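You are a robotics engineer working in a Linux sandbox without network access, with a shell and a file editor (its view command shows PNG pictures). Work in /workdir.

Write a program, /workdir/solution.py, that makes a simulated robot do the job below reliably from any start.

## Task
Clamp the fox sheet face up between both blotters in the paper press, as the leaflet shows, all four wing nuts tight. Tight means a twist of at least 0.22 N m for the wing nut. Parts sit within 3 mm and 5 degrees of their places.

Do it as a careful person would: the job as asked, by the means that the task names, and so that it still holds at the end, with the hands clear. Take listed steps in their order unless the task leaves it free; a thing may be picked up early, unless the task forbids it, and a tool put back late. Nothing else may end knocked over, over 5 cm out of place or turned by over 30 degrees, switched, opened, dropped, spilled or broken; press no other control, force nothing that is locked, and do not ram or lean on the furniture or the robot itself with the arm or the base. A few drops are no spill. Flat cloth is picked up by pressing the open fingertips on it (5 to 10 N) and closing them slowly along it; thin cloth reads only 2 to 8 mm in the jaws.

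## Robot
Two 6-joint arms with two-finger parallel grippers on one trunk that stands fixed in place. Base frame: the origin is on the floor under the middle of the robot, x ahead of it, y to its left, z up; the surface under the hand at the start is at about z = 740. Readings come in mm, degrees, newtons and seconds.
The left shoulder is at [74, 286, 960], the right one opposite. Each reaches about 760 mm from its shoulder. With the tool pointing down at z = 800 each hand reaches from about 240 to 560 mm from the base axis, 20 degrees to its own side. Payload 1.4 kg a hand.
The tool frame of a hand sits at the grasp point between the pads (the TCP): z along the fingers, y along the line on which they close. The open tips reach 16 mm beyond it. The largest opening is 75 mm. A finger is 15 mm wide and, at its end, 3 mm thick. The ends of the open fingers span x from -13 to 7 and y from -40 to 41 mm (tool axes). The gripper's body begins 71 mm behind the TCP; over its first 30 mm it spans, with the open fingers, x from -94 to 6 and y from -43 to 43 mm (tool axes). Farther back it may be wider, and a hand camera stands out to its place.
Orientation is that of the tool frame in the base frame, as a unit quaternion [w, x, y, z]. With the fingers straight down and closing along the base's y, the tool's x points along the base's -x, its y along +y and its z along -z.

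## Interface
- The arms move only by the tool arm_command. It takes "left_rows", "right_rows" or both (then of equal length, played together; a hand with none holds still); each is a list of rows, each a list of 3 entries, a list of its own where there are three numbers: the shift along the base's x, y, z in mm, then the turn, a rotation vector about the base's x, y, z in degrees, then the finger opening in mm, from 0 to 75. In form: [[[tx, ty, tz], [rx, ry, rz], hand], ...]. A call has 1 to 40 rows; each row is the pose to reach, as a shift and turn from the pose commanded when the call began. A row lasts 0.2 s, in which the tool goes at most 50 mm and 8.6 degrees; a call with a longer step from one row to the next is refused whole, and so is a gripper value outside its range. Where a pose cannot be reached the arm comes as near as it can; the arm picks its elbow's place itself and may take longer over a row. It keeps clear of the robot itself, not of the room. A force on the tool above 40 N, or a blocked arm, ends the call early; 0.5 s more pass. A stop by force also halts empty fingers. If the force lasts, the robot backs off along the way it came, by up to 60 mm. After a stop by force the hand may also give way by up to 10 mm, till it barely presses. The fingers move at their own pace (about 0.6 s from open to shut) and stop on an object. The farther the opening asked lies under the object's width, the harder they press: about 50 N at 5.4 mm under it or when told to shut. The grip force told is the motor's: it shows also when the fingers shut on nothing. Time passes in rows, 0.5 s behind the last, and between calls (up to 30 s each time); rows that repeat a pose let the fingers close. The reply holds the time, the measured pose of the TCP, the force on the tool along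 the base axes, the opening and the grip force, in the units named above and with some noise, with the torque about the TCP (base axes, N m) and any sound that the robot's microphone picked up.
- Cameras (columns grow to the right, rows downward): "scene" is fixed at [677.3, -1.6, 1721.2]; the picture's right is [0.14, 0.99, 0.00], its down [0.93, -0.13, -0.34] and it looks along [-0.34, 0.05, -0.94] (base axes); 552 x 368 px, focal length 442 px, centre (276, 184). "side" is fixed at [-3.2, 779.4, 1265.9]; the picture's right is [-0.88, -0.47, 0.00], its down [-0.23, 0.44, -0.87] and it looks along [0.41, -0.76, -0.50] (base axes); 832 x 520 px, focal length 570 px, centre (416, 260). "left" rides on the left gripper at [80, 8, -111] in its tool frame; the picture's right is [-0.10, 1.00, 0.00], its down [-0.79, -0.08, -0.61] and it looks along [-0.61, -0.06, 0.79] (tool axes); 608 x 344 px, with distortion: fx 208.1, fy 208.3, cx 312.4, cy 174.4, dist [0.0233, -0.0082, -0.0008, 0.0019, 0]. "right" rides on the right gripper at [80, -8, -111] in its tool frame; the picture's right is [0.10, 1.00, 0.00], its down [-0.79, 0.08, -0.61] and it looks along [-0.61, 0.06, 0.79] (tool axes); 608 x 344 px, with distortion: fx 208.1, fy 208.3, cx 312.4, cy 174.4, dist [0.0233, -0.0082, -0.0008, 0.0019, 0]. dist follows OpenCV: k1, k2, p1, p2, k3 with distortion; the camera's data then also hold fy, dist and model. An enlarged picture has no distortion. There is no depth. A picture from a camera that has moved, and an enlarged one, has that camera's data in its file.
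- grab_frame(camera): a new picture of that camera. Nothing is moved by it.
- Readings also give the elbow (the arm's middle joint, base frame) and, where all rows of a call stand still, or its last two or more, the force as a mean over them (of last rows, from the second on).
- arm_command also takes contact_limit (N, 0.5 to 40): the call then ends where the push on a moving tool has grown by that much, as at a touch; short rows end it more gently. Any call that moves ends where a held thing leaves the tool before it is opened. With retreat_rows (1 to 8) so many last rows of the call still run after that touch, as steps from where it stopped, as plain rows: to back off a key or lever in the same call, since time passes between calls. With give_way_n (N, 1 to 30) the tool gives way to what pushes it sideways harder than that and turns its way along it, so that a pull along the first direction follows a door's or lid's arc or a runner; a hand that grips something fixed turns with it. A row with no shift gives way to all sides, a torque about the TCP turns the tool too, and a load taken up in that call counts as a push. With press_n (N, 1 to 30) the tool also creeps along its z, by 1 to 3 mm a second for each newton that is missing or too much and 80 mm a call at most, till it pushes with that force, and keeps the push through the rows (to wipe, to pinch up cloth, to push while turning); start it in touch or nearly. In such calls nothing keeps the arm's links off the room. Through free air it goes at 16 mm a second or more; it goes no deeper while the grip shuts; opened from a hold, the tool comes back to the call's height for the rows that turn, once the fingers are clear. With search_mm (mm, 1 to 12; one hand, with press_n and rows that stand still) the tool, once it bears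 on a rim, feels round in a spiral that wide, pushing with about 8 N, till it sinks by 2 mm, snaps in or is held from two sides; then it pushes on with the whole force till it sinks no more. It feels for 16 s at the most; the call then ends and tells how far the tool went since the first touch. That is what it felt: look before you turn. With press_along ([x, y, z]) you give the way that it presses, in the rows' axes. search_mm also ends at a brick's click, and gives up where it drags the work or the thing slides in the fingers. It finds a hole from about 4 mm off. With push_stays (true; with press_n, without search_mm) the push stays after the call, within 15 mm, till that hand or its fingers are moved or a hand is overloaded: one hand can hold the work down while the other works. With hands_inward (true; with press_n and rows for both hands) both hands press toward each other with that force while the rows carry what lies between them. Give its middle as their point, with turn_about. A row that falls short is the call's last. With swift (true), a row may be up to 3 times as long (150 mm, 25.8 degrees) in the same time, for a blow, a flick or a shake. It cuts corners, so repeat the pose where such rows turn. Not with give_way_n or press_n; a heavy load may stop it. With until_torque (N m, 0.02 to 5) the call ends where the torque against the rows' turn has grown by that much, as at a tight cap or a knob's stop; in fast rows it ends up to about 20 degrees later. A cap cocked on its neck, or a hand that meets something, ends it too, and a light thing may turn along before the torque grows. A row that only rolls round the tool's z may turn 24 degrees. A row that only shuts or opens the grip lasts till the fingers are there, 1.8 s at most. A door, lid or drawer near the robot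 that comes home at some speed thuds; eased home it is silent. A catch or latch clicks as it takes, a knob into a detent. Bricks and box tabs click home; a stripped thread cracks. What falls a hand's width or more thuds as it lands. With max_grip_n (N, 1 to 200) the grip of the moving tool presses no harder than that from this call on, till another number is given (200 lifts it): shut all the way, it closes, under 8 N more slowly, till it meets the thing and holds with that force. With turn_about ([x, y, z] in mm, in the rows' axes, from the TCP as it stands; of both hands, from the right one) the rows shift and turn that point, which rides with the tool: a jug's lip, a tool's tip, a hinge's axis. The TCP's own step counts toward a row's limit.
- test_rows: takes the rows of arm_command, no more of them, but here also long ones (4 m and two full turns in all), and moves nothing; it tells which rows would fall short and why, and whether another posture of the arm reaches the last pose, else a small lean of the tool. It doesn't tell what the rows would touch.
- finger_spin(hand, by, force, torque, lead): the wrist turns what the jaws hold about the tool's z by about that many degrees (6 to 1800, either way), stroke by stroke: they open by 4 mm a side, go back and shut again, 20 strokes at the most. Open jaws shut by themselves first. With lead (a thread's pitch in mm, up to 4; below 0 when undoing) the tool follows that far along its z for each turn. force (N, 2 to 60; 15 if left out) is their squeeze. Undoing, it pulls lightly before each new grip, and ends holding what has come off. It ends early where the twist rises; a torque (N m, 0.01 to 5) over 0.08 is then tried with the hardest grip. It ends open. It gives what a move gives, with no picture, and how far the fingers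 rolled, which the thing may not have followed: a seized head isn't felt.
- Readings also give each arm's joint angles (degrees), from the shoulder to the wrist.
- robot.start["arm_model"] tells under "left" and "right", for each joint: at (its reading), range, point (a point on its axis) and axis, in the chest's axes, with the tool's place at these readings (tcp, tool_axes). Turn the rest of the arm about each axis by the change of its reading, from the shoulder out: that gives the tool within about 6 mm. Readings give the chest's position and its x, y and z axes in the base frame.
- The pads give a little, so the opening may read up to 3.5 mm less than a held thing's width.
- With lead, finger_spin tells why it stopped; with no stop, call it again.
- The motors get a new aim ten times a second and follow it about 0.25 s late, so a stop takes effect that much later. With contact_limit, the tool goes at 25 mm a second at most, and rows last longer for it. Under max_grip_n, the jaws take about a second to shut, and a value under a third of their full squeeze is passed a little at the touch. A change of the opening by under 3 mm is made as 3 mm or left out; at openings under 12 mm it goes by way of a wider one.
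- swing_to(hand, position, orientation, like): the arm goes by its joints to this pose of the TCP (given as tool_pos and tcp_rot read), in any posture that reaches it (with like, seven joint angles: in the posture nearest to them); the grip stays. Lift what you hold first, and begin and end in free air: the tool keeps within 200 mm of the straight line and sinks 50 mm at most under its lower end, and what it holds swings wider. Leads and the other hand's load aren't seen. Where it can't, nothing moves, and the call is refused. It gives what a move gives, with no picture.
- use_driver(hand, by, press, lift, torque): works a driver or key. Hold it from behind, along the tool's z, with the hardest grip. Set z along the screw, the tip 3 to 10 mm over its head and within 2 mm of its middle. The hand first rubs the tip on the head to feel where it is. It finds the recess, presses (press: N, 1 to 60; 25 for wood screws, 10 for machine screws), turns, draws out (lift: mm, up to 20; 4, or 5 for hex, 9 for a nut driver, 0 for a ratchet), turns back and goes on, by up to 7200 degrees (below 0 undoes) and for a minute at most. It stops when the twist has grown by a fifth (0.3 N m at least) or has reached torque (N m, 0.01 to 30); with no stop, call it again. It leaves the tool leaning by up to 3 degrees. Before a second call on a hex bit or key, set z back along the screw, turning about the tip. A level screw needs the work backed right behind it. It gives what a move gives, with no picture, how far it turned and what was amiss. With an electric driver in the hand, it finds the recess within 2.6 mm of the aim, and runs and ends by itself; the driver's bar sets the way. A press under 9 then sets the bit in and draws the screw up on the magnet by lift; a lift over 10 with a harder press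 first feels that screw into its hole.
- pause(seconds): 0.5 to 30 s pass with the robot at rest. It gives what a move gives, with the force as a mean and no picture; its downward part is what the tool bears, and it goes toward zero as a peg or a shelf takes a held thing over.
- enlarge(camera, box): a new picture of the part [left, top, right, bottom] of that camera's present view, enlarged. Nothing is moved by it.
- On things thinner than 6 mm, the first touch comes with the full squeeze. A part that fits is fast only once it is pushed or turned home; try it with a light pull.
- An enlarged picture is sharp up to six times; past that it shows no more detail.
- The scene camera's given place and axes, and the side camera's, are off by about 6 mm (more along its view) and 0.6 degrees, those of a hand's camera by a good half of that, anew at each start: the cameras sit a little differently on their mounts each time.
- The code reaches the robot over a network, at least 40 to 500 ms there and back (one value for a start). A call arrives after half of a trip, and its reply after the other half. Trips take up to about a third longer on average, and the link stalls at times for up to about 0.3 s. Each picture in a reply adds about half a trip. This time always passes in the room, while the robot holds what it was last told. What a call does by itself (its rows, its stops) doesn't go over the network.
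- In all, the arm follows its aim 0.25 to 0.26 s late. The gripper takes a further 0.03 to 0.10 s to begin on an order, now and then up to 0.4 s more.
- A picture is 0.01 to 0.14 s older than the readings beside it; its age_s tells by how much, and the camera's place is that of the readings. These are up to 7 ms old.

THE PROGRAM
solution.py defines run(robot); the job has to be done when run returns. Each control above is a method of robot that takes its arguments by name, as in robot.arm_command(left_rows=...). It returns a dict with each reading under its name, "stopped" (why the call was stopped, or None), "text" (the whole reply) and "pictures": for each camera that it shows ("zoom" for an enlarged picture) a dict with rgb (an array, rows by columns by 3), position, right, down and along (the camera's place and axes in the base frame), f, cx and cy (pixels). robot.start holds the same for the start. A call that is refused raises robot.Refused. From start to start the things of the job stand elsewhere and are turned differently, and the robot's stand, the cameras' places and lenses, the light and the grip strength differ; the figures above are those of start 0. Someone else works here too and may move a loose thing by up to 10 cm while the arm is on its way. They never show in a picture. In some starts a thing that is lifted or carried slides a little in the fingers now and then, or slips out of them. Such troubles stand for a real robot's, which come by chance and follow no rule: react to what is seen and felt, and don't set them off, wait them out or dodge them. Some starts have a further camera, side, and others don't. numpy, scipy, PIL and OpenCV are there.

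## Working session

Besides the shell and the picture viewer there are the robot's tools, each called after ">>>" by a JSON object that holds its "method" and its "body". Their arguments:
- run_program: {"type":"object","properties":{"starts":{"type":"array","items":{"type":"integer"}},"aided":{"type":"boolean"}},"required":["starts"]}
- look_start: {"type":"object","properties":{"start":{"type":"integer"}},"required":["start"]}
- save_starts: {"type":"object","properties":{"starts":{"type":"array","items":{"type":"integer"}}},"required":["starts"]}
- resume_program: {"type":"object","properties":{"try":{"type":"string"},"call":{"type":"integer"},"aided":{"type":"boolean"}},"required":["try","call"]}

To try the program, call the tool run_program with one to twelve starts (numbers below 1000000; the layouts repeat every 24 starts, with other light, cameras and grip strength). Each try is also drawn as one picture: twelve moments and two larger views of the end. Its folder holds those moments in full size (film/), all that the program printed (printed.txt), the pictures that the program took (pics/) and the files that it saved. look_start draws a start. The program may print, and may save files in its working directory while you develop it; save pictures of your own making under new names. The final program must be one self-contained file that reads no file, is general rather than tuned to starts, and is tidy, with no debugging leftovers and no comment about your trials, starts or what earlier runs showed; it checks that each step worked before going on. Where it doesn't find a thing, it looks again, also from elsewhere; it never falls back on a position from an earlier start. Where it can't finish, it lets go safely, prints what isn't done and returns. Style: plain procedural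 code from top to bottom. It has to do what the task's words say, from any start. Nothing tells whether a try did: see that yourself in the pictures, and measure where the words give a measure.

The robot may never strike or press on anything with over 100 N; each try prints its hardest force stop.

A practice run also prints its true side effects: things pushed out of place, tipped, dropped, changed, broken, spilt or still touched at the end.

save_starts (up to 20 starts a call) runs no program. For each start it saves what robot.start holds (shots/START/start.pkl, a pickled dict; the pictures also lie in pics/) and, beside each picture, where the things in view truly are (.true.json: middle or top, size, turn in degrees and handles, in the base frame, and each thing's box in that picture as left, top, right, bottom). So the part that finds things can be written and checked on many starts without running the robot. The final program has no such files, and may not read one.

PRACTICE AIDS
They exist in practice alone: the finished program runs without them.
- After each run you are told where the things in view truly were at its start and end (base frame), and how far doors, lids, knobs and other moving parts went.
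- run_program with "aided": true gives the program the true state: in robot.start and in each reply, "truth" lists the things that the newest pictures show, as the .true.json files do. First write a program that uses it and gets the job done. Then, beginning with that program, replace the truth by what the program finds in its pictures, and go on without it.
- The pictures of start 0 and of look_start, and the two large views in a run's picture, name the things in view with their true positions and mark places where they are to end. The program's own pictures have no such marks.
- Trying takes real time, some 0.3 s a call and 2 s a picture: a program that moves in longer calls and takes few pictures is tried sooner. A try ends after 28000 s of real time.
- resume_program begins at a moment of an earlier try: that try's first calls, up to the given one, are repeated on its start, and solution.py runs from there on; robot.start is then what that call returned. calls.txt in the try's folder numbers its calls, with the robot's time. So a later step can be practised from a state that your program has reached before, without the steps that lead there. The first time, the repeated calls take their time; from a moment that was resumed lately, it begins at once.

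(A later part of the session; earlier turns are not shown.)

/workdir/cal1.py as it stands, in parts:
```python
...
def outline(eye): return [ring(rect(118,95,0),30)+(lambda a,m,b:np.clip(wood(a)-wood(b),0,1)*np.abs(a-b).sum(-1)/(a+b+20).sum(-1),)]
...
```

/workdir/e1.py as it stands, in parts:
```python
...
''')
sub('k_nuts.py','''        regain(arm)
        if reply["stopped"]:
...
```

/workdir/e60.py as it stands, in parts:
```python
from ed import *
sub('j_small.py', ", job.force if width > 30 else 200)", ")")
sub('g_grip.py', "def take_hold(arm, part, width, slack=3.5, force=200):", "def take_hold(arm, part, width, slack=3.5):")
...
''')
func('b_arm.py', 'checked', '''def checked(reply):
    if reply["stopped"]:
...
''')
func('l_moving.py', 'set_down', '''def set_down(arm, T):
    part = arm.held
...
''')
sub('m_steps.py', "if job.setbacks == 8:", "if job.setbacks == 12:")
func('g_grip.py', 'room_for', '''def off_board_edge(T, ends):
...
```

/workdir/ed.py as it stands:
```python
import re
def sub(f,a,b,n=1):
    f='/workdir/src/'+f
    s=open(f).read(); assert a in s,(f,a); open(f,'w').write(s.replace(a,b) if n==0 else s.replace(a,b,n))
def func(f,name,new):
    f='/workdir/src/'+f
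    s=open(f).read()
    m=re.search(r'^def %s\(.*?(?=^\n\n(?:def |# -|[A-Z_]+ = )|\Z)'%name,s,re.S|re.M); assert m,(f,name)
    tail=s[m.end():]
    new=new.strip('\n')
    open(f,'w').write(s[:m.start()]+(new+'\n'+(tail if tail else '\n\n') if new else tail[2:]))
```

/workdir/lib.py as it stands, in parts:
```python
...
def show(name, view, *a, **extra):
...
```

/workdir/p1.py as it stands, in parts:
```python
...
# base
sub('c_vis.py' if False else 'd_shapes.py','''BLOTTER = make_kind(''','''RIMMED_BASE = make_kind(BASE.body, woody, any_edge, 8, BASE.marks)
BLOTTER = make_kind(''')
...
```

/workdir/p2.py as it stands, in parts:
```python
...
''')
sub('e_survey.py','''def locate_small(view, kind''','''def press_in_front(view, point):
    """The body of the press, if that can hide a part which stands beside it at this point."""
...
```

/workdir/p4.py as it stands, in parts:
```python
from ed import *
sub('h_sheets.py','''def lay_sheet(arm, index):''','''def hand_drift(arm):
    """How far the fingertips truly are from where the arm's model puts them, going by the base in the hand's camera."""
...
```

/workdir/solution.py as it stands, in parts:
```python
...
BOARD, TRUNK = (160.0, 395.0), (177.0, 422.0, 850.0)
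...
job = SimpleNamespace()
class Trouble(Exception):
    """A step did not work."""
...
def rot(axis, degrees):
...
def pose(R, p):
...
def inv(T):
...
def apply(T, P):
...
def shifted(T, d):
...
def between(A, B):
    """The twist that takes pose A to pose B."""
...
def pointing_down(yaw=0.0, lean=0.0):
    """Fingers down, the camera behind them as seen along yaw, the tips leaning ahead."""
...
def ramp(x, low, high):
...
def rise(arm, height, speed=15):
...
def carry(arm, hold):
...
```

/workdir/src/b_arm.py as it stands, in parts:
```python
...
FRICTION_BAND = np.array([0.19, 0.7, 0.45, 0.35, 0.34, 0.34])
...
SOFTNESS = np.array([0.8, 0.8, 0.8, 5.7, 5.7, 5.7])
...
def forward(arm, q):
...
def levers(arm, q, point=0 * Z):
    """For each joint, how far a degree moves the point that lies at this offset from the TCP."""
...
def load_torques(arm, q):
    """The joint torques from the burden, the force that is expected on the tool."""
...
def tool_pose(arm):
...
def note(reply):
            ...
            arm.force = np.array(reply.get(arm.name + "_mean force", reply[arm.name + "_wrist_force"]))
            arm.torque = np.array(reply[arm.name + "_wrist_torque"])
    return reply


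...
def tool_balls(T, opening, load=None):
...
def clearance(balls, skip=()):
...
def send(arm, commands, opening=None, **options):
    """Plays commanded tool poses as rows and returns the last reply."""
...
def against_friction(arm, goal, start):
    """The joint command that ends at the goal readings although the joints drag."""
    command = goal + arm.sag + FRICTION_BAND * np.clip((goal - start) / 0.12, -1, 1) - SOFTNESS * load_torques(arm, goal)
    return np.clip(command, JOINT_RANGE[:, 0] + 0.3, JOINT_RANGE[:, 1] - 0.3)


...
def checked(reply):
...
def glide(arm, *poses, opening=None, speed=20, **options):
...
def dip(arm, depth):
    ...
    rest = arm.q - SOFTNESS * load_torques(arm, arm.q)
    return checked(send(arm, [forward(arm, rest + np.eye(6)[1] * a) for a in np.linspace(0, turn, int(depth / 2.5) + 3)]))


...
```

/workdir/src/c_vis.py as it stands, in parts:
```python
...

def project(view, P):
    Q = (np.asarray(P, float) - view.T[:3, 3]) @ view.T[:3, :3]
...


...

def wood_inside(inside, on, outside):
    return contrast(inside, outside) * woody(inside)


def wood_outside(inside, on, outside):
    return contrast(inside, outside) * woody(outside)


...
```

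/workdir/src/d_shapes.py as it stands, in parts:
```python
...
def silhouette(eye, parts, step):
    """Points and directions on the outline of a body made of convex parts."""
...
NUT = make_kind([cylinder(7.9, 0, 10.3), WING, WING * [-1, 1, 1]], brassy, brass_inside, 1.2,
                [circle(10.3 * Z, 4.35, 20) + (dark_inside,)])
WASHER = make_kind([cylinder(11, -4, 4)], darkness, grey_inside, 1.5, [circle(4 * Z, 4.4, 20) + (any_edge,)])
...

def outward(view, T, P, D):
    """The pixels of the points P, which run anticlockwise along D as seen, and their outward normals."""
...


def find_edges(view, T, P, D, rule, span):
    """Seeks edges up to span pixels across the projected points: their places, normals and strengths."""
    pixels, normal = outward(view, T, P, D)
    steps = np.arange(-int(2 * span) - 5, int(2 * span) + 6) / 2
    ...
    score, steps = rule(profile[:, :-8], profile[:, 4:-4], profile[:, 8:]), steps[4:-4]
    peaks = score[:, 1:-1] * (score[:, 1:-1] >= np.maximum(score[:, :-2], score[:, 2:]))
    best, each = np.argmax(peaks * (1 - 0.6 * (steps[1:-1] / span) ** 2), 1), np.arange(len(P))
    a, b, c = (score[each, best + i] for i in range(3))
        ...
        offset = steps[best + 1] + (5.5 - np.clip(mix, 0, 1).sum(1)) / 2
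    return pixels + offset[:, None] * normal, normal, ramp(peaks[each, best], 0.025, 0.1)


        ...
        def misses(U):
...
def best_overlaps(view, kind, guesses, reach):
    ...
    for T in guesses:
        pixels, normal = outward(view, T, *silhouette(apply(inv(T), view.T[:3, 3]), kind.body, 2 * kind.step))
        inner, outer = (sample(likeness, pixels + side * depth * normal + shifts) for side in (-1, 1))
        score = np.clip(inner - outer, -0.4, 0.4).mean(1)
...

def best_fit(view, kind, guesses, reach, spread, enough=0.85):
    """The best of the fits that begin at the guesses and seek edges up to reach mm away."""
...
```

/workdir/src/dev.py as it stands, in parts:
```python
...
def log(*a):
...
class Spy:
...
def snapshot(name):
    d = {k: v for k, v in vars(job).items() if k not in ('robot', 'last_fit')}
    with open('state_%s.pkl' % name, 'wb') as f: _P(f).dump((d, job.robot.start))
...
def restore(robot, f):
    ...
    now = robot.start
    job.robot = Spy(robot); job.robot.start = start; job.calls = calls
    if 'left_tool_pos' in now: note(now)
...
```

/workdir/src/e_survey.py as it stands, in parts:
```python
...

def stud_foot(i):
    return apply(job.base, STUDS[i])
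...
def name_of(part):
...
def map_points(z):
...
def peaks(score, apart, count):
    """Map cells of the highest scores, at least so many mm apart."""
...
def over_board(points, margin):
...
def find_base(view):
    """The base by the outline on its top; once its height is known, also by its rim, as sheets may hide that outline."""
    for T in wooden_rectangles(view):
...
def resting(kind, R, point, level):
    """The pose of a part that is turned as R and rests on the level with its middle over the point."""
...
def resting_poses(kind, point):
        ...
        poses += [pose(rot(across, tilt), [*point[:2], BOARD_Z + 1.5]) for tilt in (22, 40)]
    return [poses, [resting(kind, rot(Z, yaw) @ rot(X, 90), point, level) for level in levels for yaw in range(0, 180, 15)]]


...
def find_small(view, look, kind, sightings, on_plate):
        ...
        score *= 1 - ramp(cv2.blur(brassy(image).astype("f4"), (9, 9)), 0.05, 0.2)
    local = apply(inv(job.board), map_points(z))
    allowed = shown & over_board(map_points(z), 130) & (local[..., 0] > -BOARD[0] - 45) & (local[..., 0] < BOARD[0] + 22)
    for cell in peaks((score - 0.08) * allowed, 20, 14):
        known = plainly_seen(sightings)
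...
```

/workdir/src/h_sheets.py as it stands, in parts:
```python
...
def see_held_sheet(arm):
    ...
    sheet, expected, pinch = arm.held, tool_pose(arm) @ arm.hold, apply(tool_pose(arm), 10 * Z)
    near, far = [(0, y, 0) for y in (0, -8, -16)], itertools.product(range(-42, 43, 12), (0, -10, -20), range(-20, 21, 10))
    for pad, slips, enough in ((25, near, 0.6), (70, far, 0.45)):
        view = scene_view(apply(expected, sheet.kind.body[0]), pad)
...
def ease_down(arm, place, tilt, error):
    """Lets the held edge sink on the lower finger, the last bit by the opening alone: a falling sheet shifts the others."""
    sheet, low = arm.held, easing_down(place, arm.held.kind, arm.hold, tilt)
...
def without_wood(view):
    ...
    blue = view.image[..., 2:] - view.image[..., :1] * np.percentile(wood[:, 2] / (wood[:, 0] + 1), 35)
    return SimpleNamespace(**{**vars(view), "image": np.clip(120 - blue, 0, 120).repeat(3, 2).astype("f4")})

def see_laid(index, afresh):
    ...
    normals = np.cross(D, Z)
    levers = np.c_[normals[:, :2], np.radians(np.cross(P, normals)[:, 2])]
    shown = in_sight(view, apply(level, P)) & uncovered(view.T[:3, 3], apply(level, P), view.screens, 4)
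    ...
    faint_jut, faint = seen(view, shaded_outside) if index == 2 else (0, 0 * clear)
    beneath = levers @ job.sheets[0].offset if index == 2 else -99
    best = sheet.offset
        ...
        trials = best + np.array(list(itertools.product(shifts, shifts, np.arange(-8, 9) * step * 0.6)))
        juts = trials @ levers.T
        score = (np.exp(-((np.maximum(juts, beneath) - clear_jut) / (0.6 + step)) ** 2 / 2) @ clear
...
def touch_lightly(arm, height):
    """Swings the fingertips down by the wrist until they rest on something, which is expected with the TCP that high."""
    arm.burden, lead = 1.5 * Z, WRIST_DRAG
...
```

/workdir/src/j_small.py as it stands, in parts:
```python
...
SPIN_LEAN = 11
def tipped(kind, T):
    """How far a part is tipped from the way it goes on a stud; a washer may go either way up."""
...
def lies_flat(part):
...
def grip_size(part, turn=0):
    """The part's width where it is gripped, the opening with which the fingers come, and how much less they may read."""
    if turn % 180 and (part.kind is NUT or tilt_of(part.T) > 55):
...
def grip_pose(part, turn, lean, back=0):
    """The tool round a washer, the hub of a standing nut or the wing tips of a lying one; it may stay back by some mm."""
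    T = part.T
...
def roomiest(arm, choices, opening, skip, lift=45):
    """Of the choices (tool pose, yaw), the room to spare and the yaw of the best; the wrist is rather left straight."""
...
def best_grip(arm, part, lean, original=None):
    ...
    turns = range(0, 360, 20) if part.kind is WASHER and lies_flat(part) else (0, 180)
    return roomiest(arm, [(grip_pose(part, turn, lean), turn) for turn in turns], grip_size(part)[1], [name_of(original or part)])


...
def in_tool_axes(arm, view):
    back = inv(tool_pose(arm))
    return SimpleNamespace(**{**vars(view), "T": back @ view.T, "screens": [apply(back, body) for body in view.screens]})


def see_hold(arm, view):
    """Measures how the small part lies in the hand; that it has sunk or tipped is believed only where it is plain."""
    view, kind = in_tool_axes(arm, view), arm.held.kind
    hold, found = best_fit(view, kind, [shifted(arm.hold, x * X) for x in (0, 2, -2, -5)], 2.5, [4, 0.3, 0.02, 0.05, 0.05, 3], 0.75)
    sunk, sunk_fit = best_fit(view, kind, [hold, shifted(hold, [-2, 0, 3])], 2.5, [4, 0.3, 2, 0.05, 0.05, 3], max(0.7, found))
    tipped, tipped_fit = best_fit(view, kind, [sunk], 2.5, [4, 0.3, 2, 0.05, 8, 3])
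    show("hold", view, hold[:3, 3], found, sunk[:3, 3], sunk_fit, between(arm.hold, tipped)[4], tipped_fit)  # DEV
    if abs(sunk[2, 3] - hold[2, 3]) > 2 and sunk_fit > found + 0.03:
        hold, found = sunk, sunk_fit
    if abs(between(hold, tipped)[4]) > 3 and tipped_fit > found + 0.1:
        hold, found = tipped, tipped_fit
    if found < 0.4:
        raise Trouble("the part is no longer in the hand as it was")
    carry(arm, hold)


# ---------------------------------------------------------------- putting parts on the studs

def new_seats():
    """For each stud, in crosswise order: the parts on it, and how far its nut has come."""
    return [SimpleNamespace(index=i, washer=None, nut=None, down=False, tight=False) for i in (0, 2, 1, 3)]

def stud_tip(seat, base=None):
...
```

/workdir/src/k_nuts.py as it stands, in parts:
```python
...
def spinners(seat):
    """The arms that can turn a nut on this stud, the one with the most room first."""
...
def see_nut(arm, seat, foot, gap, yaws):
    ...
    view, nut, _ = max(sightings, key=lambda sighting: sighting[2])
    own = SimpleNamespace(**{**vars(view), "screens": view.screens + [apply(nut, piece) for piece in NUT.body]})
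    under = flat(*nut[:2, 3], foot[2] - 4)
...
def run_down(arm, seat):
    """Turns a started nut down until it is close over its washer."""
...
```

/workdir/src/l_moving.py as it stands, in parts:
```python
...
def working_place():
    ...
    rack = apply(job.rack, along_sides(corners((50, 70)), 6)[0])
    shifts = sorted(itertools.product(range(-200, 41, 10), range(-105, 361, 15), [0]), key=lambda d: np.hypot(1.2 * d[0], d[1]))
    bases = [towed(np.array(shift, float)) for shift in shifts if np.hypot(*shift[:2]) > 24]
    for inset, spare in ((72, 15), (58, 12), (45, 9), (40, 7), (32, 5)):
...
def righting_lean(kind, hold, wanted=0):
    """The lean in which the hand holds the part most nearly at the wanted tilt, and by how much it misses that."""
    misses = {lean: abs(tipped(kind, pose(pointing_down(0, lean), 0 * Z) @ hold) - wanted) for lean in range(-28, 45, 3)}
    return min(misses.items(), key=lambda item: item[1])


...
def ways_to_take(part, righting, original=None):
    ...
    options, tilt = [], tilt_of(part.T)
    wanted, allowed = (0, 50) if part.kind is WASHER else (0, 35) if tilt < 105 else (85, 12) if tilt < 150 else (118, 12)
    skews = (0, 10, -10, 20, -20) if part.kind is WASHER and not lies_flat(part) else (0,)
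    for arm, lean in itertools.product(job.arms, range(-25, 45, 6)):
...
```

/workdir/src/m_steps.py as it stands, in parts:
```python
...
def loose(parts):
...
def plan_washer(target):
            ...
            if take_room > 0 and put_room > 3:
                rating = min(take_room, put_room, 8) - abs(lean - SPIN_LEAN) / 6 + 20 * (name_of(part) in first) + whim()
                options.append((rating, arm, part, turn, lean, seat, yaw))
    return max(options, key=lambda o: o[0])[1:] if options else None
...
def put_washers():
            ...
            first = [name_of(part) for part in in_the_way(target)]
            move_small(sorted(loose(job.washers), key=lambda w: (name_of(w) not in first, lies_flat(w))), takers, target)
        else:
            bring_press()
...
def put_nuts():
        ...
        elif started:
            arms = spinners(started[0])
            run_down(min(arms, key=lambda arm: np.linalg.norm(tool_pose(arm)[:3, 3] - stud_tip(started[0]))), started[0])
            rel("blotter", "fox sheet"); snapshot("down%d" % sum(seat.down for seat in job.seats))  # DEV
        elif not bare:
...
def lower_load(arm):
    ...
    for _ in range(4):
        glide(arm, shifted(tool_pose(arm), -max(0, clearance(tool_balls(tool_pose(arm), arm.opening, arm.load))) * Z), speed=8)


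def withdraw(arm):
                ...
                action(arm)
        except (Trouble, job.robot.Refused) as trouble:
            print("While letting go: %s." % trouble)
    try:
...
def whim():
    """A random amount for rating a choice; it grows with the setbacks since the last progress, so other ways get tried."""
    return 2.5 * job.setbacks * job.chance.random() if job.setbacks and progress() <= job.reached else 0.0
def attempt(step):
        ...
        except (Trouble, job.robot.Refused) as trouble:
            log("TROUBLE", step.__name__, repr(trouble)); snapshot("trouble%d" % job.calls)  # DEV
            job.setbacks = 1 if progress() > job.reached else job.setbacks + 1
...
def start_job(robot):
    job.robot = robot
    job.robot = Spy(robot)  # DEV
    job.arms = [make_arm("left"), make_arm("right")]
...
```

```bash
cd /workdir && cat > tidy1.py <<'EOF'
from ed import *
func('c_vis.py','wood_inside',''); func('c_vis.py','wood_outside',''); func('e_survey.py','stud_foot','')
sub('b_arm.py','''            arm.torque = np.array(reply[arm.name + "_wrist_torque"])\n''','''            arm.torque = np.array(reply[arm.name + "_wrist_torque"])  # DEV\n''')
sub('j_small.py',', down=False, tight=False)',', down=False)')
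sub('d_shapes.py','def outward(view','def pixels_and_normals(view')
sub('d_shapes.py','pixels, normal = outward(view, T, P, D)','pixels, normal = pixels_and_normals(view, T, P, D)')
sub('d_shapes.py','''        pixels, normal = outward(view, T, *silhouette(apply(inv(T), view.T[:3, 3]), kind.body, 2 * kind.step))
''','''        outline = silhouette(apply(inv(T), view.T[:3, 3]), kind.body, 2 * kind.step)
        pixels, normal = pixels_and_normals(view, T, *outline)
''')
sub('d_shapes.py','    peaks = score[:, 1:-1]','    crests = score[:, 1:-1]')
sub('d_shapes.py','np.argmax(peaks * (1','np.argmax(crests * (1')
sub('d_shapes.py','ramp(peaks[each, best]','ramp(crests[each, best]')
sub('h_sheets.py','    levers = np.c_[normals','    effects = np.c_[normals')
sub('h_sheets.py','beneath = levers @ job','beneath = effects @ job')
sub('h_sheets.py','juts = trials @ levers.T','juts = trials @ effects.T')
func('j_small.py','see_hold','''
def see_hold(arm, view):
    """Measures how the small part lies in the hand; that it has sunk or leans is believed only where it is plain."""
    view, kind = in_tool_axes(arm, view), arm.held.kind
    guesses = [shifted(arm.hold, x * X) for x in (0, 2, -2, -5)]
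    hold, found = best_fit(view, kind, guesses, 2.5, [4, 0.3, 0.02, 0.05, 0.05, 3], 0.75)
    guesses = [hold, shifted(hold, [-2, 0, 3])]
    sunk, sunk_fit = best_fit(view, kind, guesses, 2.5, [4, 0.3, 2, 0.05, 0.05, 3], max(0.7, found))
    leaning, leaning_fit = best_fit(view, kind, [sunk], 2.5, [4, 0.3, 2, 0.05, 8, 3])
    show("hold", view, hold[:3, 3], found, sunk[:3, 3], sunk_fit, between(arm.hold, leaning)[4], leaning_fit)  # DEV
    if abs(sunk[2, 3] - hold[2, 3]) > 2 and sunk_fit > found + 0.03:
        hold, found = sunk, sunk_fit
    if abs(between(hold, leaning)[4]) > 3 and leaning_fit > found + 0.1:
        hold, found = leaning, leaning_fit
    if found < 0.4:
        raise Trouble("the part is no longer in the hand as it was")
    carry(arm, hold)
''')
sub('b_arm.py','''    command = goal + arm.sag + FRICTION_BAND * np.clip((goal - start) / 0.12, -1, 1) - SOFTNESS * load_torques(arm, goal)
''','''    drag = FRICTION_BAND * np.clip((goal - start) / 0.12, -1, 1)
    command = goal + arm.sag + drag - SOFTNESS * load_torques(arm, goal)
''')
sub('b_arm.py','''    return checked(send(arm, [forward(arm, rest + np.eye(6)[1] * a) for a in np.linspace(0, turn, int(depth / 2.5) + 3)]))
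''','''    angles = np.linspace(0, turn, int(depth / 2.5) + 3)
    return checked(send(arm, [forward(arm, rest + np.eye(6)[1] * angle) for angle in angles]))
''')
sub('e_survey.py','The base by the outline on its top; once its height is known, also by its rim, as sheets may hide that outline.','The base by the outline on its top; once its height is known, also by its rim, as sheets hide that outline.')
sub('e_survey.py','''    return [poses, [resting(kind, rot(Z, yaw) @ rot(X, 90), point, level) for level in levels for yaw in range(0, 180, 15)]]
''','''    on_rim = [rot(Z, yaw) @ rot(X, 90) for yaw in range(0, 180, 15)]
    return [poses, [resting(kind, R, point, level) for level in levels for R in on_rim]]
''')
sub('e_survey.py','''    local = apply(inv(job.board), map_points(z))
    allowed = shown & over_board(map_points(z), 130) & (local[..., 0] > -BOARD[0] - 45) & (local[..., 0] < BOARD[0] + 22)
''','''    ahead = apply(inv(job.board), map_points(z))[..., 0]
    allowed = shown & over_board(map_points(z), 130) & (ahead > -BOARD[0] - 45) & (ahead < BOARD[0] + 22)
''')
sub('h_sheets.py','''    near, far = [(0, y, 0) for y in (0, -8, -16)], itertools.product(range(-42, 43, 12), (0, -10, -20), range(-20, 21, 10))
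''','''    near = [(0, y, 0) for y in (0, -8, -16)]
    far = itertools.product(range(-42, 43, 12), (0, -10, -20), range(-20, 21, 10))
''')
sub('h_sheets.py','Lets the held edge sink on the lower finger, the last bit by the opening alone: a falling sheet shifts the others.','Lets the held edge sink on the lower finger, at last by the opening alone: a falling sheet shifts the others.')
sub('h_sheets.py','Swings the fingertips down by the wrist until they rest on something, which is expected with the TCP that high.','Swings the fingertips down by the wrist until they rest on something, as is expected with the TCP that high.')
sub('j_small.py',"The part's width where it is gripped, the opening with which the fingers come, and how much less they may read.","The part's width where it is gripped, the opening of the coming fingers, and how much less they may read.")
sub('j_small.py','The tool round a washer, the hub of a standing nut or the wing tips of a lying one; it may stay back by some mm.','The tool round a washer, the hub of a standing nut or the wing tips of a lying one, or some mm back from it.')
sub('j_small.py','''    return roomiest(arm, [(grip_pose(part, turn, lean), turn) for turn in turns], grip_size(part)[1], [name_of(original or part)])
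''','''    choices = [(grip_pose(part, turn, lean), turn) for turn in turns]
    return roomiest(arm, choices, grip_size(part)[1], [name_of(original or part)])
''')
sub('j_small.py','''    return SimpleNamespace(**{**vars(view), "T": back @ view.T, "screens": [apply(back, body) for body in view.screens]})
''','''    return altered(view, T=back @ view.T, screens=[apply(back, body) for body in view.screens])
''')
sub('h_sheets.py','''SimpleNamespace(**{**vars(view), "image": np.clip(120 - blue, 0, 120).repeat(3, 2).astype("f4")})''','''altered(view, image=np.clip(120 - blue, 0, 120).repeat(3, 2).astype("f4"))''')
sub('k_nuts.py','''SimpleNamespace(**{**vars(view), "screens": view.screens + [apply(nut, piece) for piece in NUT.body]})''','''altered(view, screens=view.screens + [apply(nut, piece) for piece in NUT.body])''')
sub('c_vis.py','''def project(view, P):''','''def altered(view, **changes):
    return SimpleNamespace(**{**vars(view), **changes})


def project(view, P):''')
sub('l_moving.py','''    shifts = sorted(itertools.product(range(-200, 41, 10), range(-105, 361, 15), [0]), key=lambda d: np.hypot(1.2 * d[0], d[1]))
''','''    grid = itertools.product(range(-200, 41, 10), range(-105, 361, 15), [0])
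    shifts = sorted(grid, key=lambda d: np.hypot(1.2 * d[0], d[1]))
''')
sub('l_moving.py','''    misses = {lean: abs(tipped(kind, pose(pointing_down(0, lean), 0 * Z) @ hold) - wanted) for lean in range(-28, 45, 3)}
    return min(misses.items(), key=lambda item: item[1])
''','''    tilts = {lean: tipped(kind, pose(pointing_down(0, lean), 0 * Z) @ hold) for lean in range(-28, 45, 3)}
    return min(((lean, abs(tilt - wanted)) for lean, tilt in tilts.items()), key=lambda item: item[1])
''')
sub('l_moving.py','''    wanted, allowed = (0, 50) if part.kind is WASHER else (0, 35) if tilt < 105 else (85, 12) if tilt < 150 else (118, 12)
''','''    for_nut = (0, 35) if tilt < 105 else (85, 12) if tilt < 150 else (118, 12)
    wanted, allowed = (0, 50) if part.kind is WASHER else for_nut
''')
sub('m_steps.py','''                rating = min(take_room, put_room, 8) - abs(lean - SPIN_LEAN) / 6 + 20 * (name_of(part) in first) + whim()
                options.append((rating, arm,''','''                rating = min(take_room, put_room, 8) - abs(lean - SPIN_LEAN) / 6 + 20 * (name_of(part) in first)
                options.append((rating + whim(), arm,''')
sub('m_steps.py','''            move_small(sorted(loose(job.washers), key=lambda w: (name_of(w) not in first, lies_flat(w))), takers, target)
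''','''            washers = sorted(loose(job.washers), key=lambda washer: (name_of(washer) not in first, lies_flat(washer)))
            move_small(washers, takers, target)
''')
sub('m_steps.py','''            arms = spinners(started[0])
            run_down(min(arms, key=lambda arm: np.linalg.norm(tool_pose(arm)[:3, 3] - stud_tip(started[0]))), started[0])
''','''            seat = started[0]
            run_down(min(spinners(seat), key=lambda arm: np.linalg.norm(tool_pose(arm)[:3, 3] - stud_tip(seat))), seat)
''')
sub('m_steps.py','''        glide(arm, shifted(tool_pose(arm), -max(0, clearance(tool_balls(tool_pose(arm), arm.opening, arm.load))) * Z), speed=8)
''','''        rise(arm, -max(0, clearance(tool_balls(tool_pose(arm), arm.opening, arm.load))), 8)
''')
sub('m_steps.py','A random amount for rating a choice; it grows with the setbacks since the last progress, so other ways get tried.','A random amount for rating a choice; it grows with each setback without progress, so other ways get tried.')
EOF
python3 tidy1.py && python3 build.py final && python3 lint.py 1 && grep -n -i "trial\|start [0-9]\|earlier\|DEV\|open(\|pickle\|print(" solution.py
```

```text
unused top: ['run']
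dups []
undefined: []
attrs never read set()
2970 lines; >120: 0
1682:        trials = best + np.array(list(itertools.product(shifts, shifts, np.arange(-8, 9) * step * 0.6)))
1683:        juts = trials @ effects.T
1686:        best = trials[np.argmax(score - 0.002 * np.linalg.norm(trials - sheet.offset, axis=1))]
2683:        print("A part shifted in the fingers as it was set down.")
2902:            print("While letting go: %s." % trouble)
2906:        print("The %s arm is not folded away: %s." % (arm.name, trouble))
2960:            print("Not done: %s (%s)." % (", ".join(name for _, name in steps[i:]), trouble))
2968:        print("The press is loaded and its four nuts are tight.")
```

```bash
cd /workdir && cat > tidy2.py <<'EOF'
from ed import *
sub('h_sheets.py','trials = best +','offsets = best +')
sub('h_sheets.py','juts = trials @','juts = offsets @')
sub('h_sheets.py','best = trials[np.argmax(score - 0.002 * np.linalg.norm(trials - sheet.offset','best = offsets[np.argmax(score - 0.002 * np.linalg.norm(offsets - sheet.offset')
sub('m_steps.py','''        except (Trouble, job.robot.Refused) as trouble:
            log("TROUBLE"''','''        except job.mishaps as trouble:
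            log("TROUBLE"''')
sub('m_steps.py','except (Trouble, job.robot.Refused) as trouble:','except job.mishaps as trouble:',0)
sub('m_steps.py','''    job.robot = robot
''','''    job.robot, job.mishaps = robot, (Trouble, robot.Refused, ValueError, cv2.error)
''')
sub('dev.py',"if k not in ('robot', 'last_fit')","if k not in ('robot', 'last_fit', 'mishaps')")
sub('dev.py',"    job.robot = Spy(robot); job.robot.start = start;","    job.mishaps = (Trouble, robot.Refused, ValueError, cv2.error)\n    job.robot = Spy(robot); job.robot.start = start;")
sub('m_steps.py','''            log("TROUBLE", step.__name__, repr(trouble));''','''            log("TROUBLE", step.__name__, repr(trouble), "" if isinstance(trouble, Trouble) else __import__("traceback").format_exc());''')
EOF
python3 tidy2.py && python3 build.py final && python3 lint.py && python3 build.py && timeout 200 python3 t9.py 2 13 | tail -12
```

```text
unused top: ['run']
dups []
undefined: []
attrs never read set()
2970 lines; >120: 0
2 Lw>2 Lw>1 Lw22>0 TOW(-74,70,-3) Lw>3 Ln>0 Rn41~t21 Ln>2 Ln41~t21 Ln>1 Rn5~t0 Ln>3 back left 8s
13 Lw>2 Lw0>1 Lw22>0 TOW(-57,67,-5) Lw-25~t1 Lw>3 Rn>2 Rn41~t21 Ln>0 Ln41~t21 Ln>1 Rn5~t0 Ln>3 back left 9s
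```

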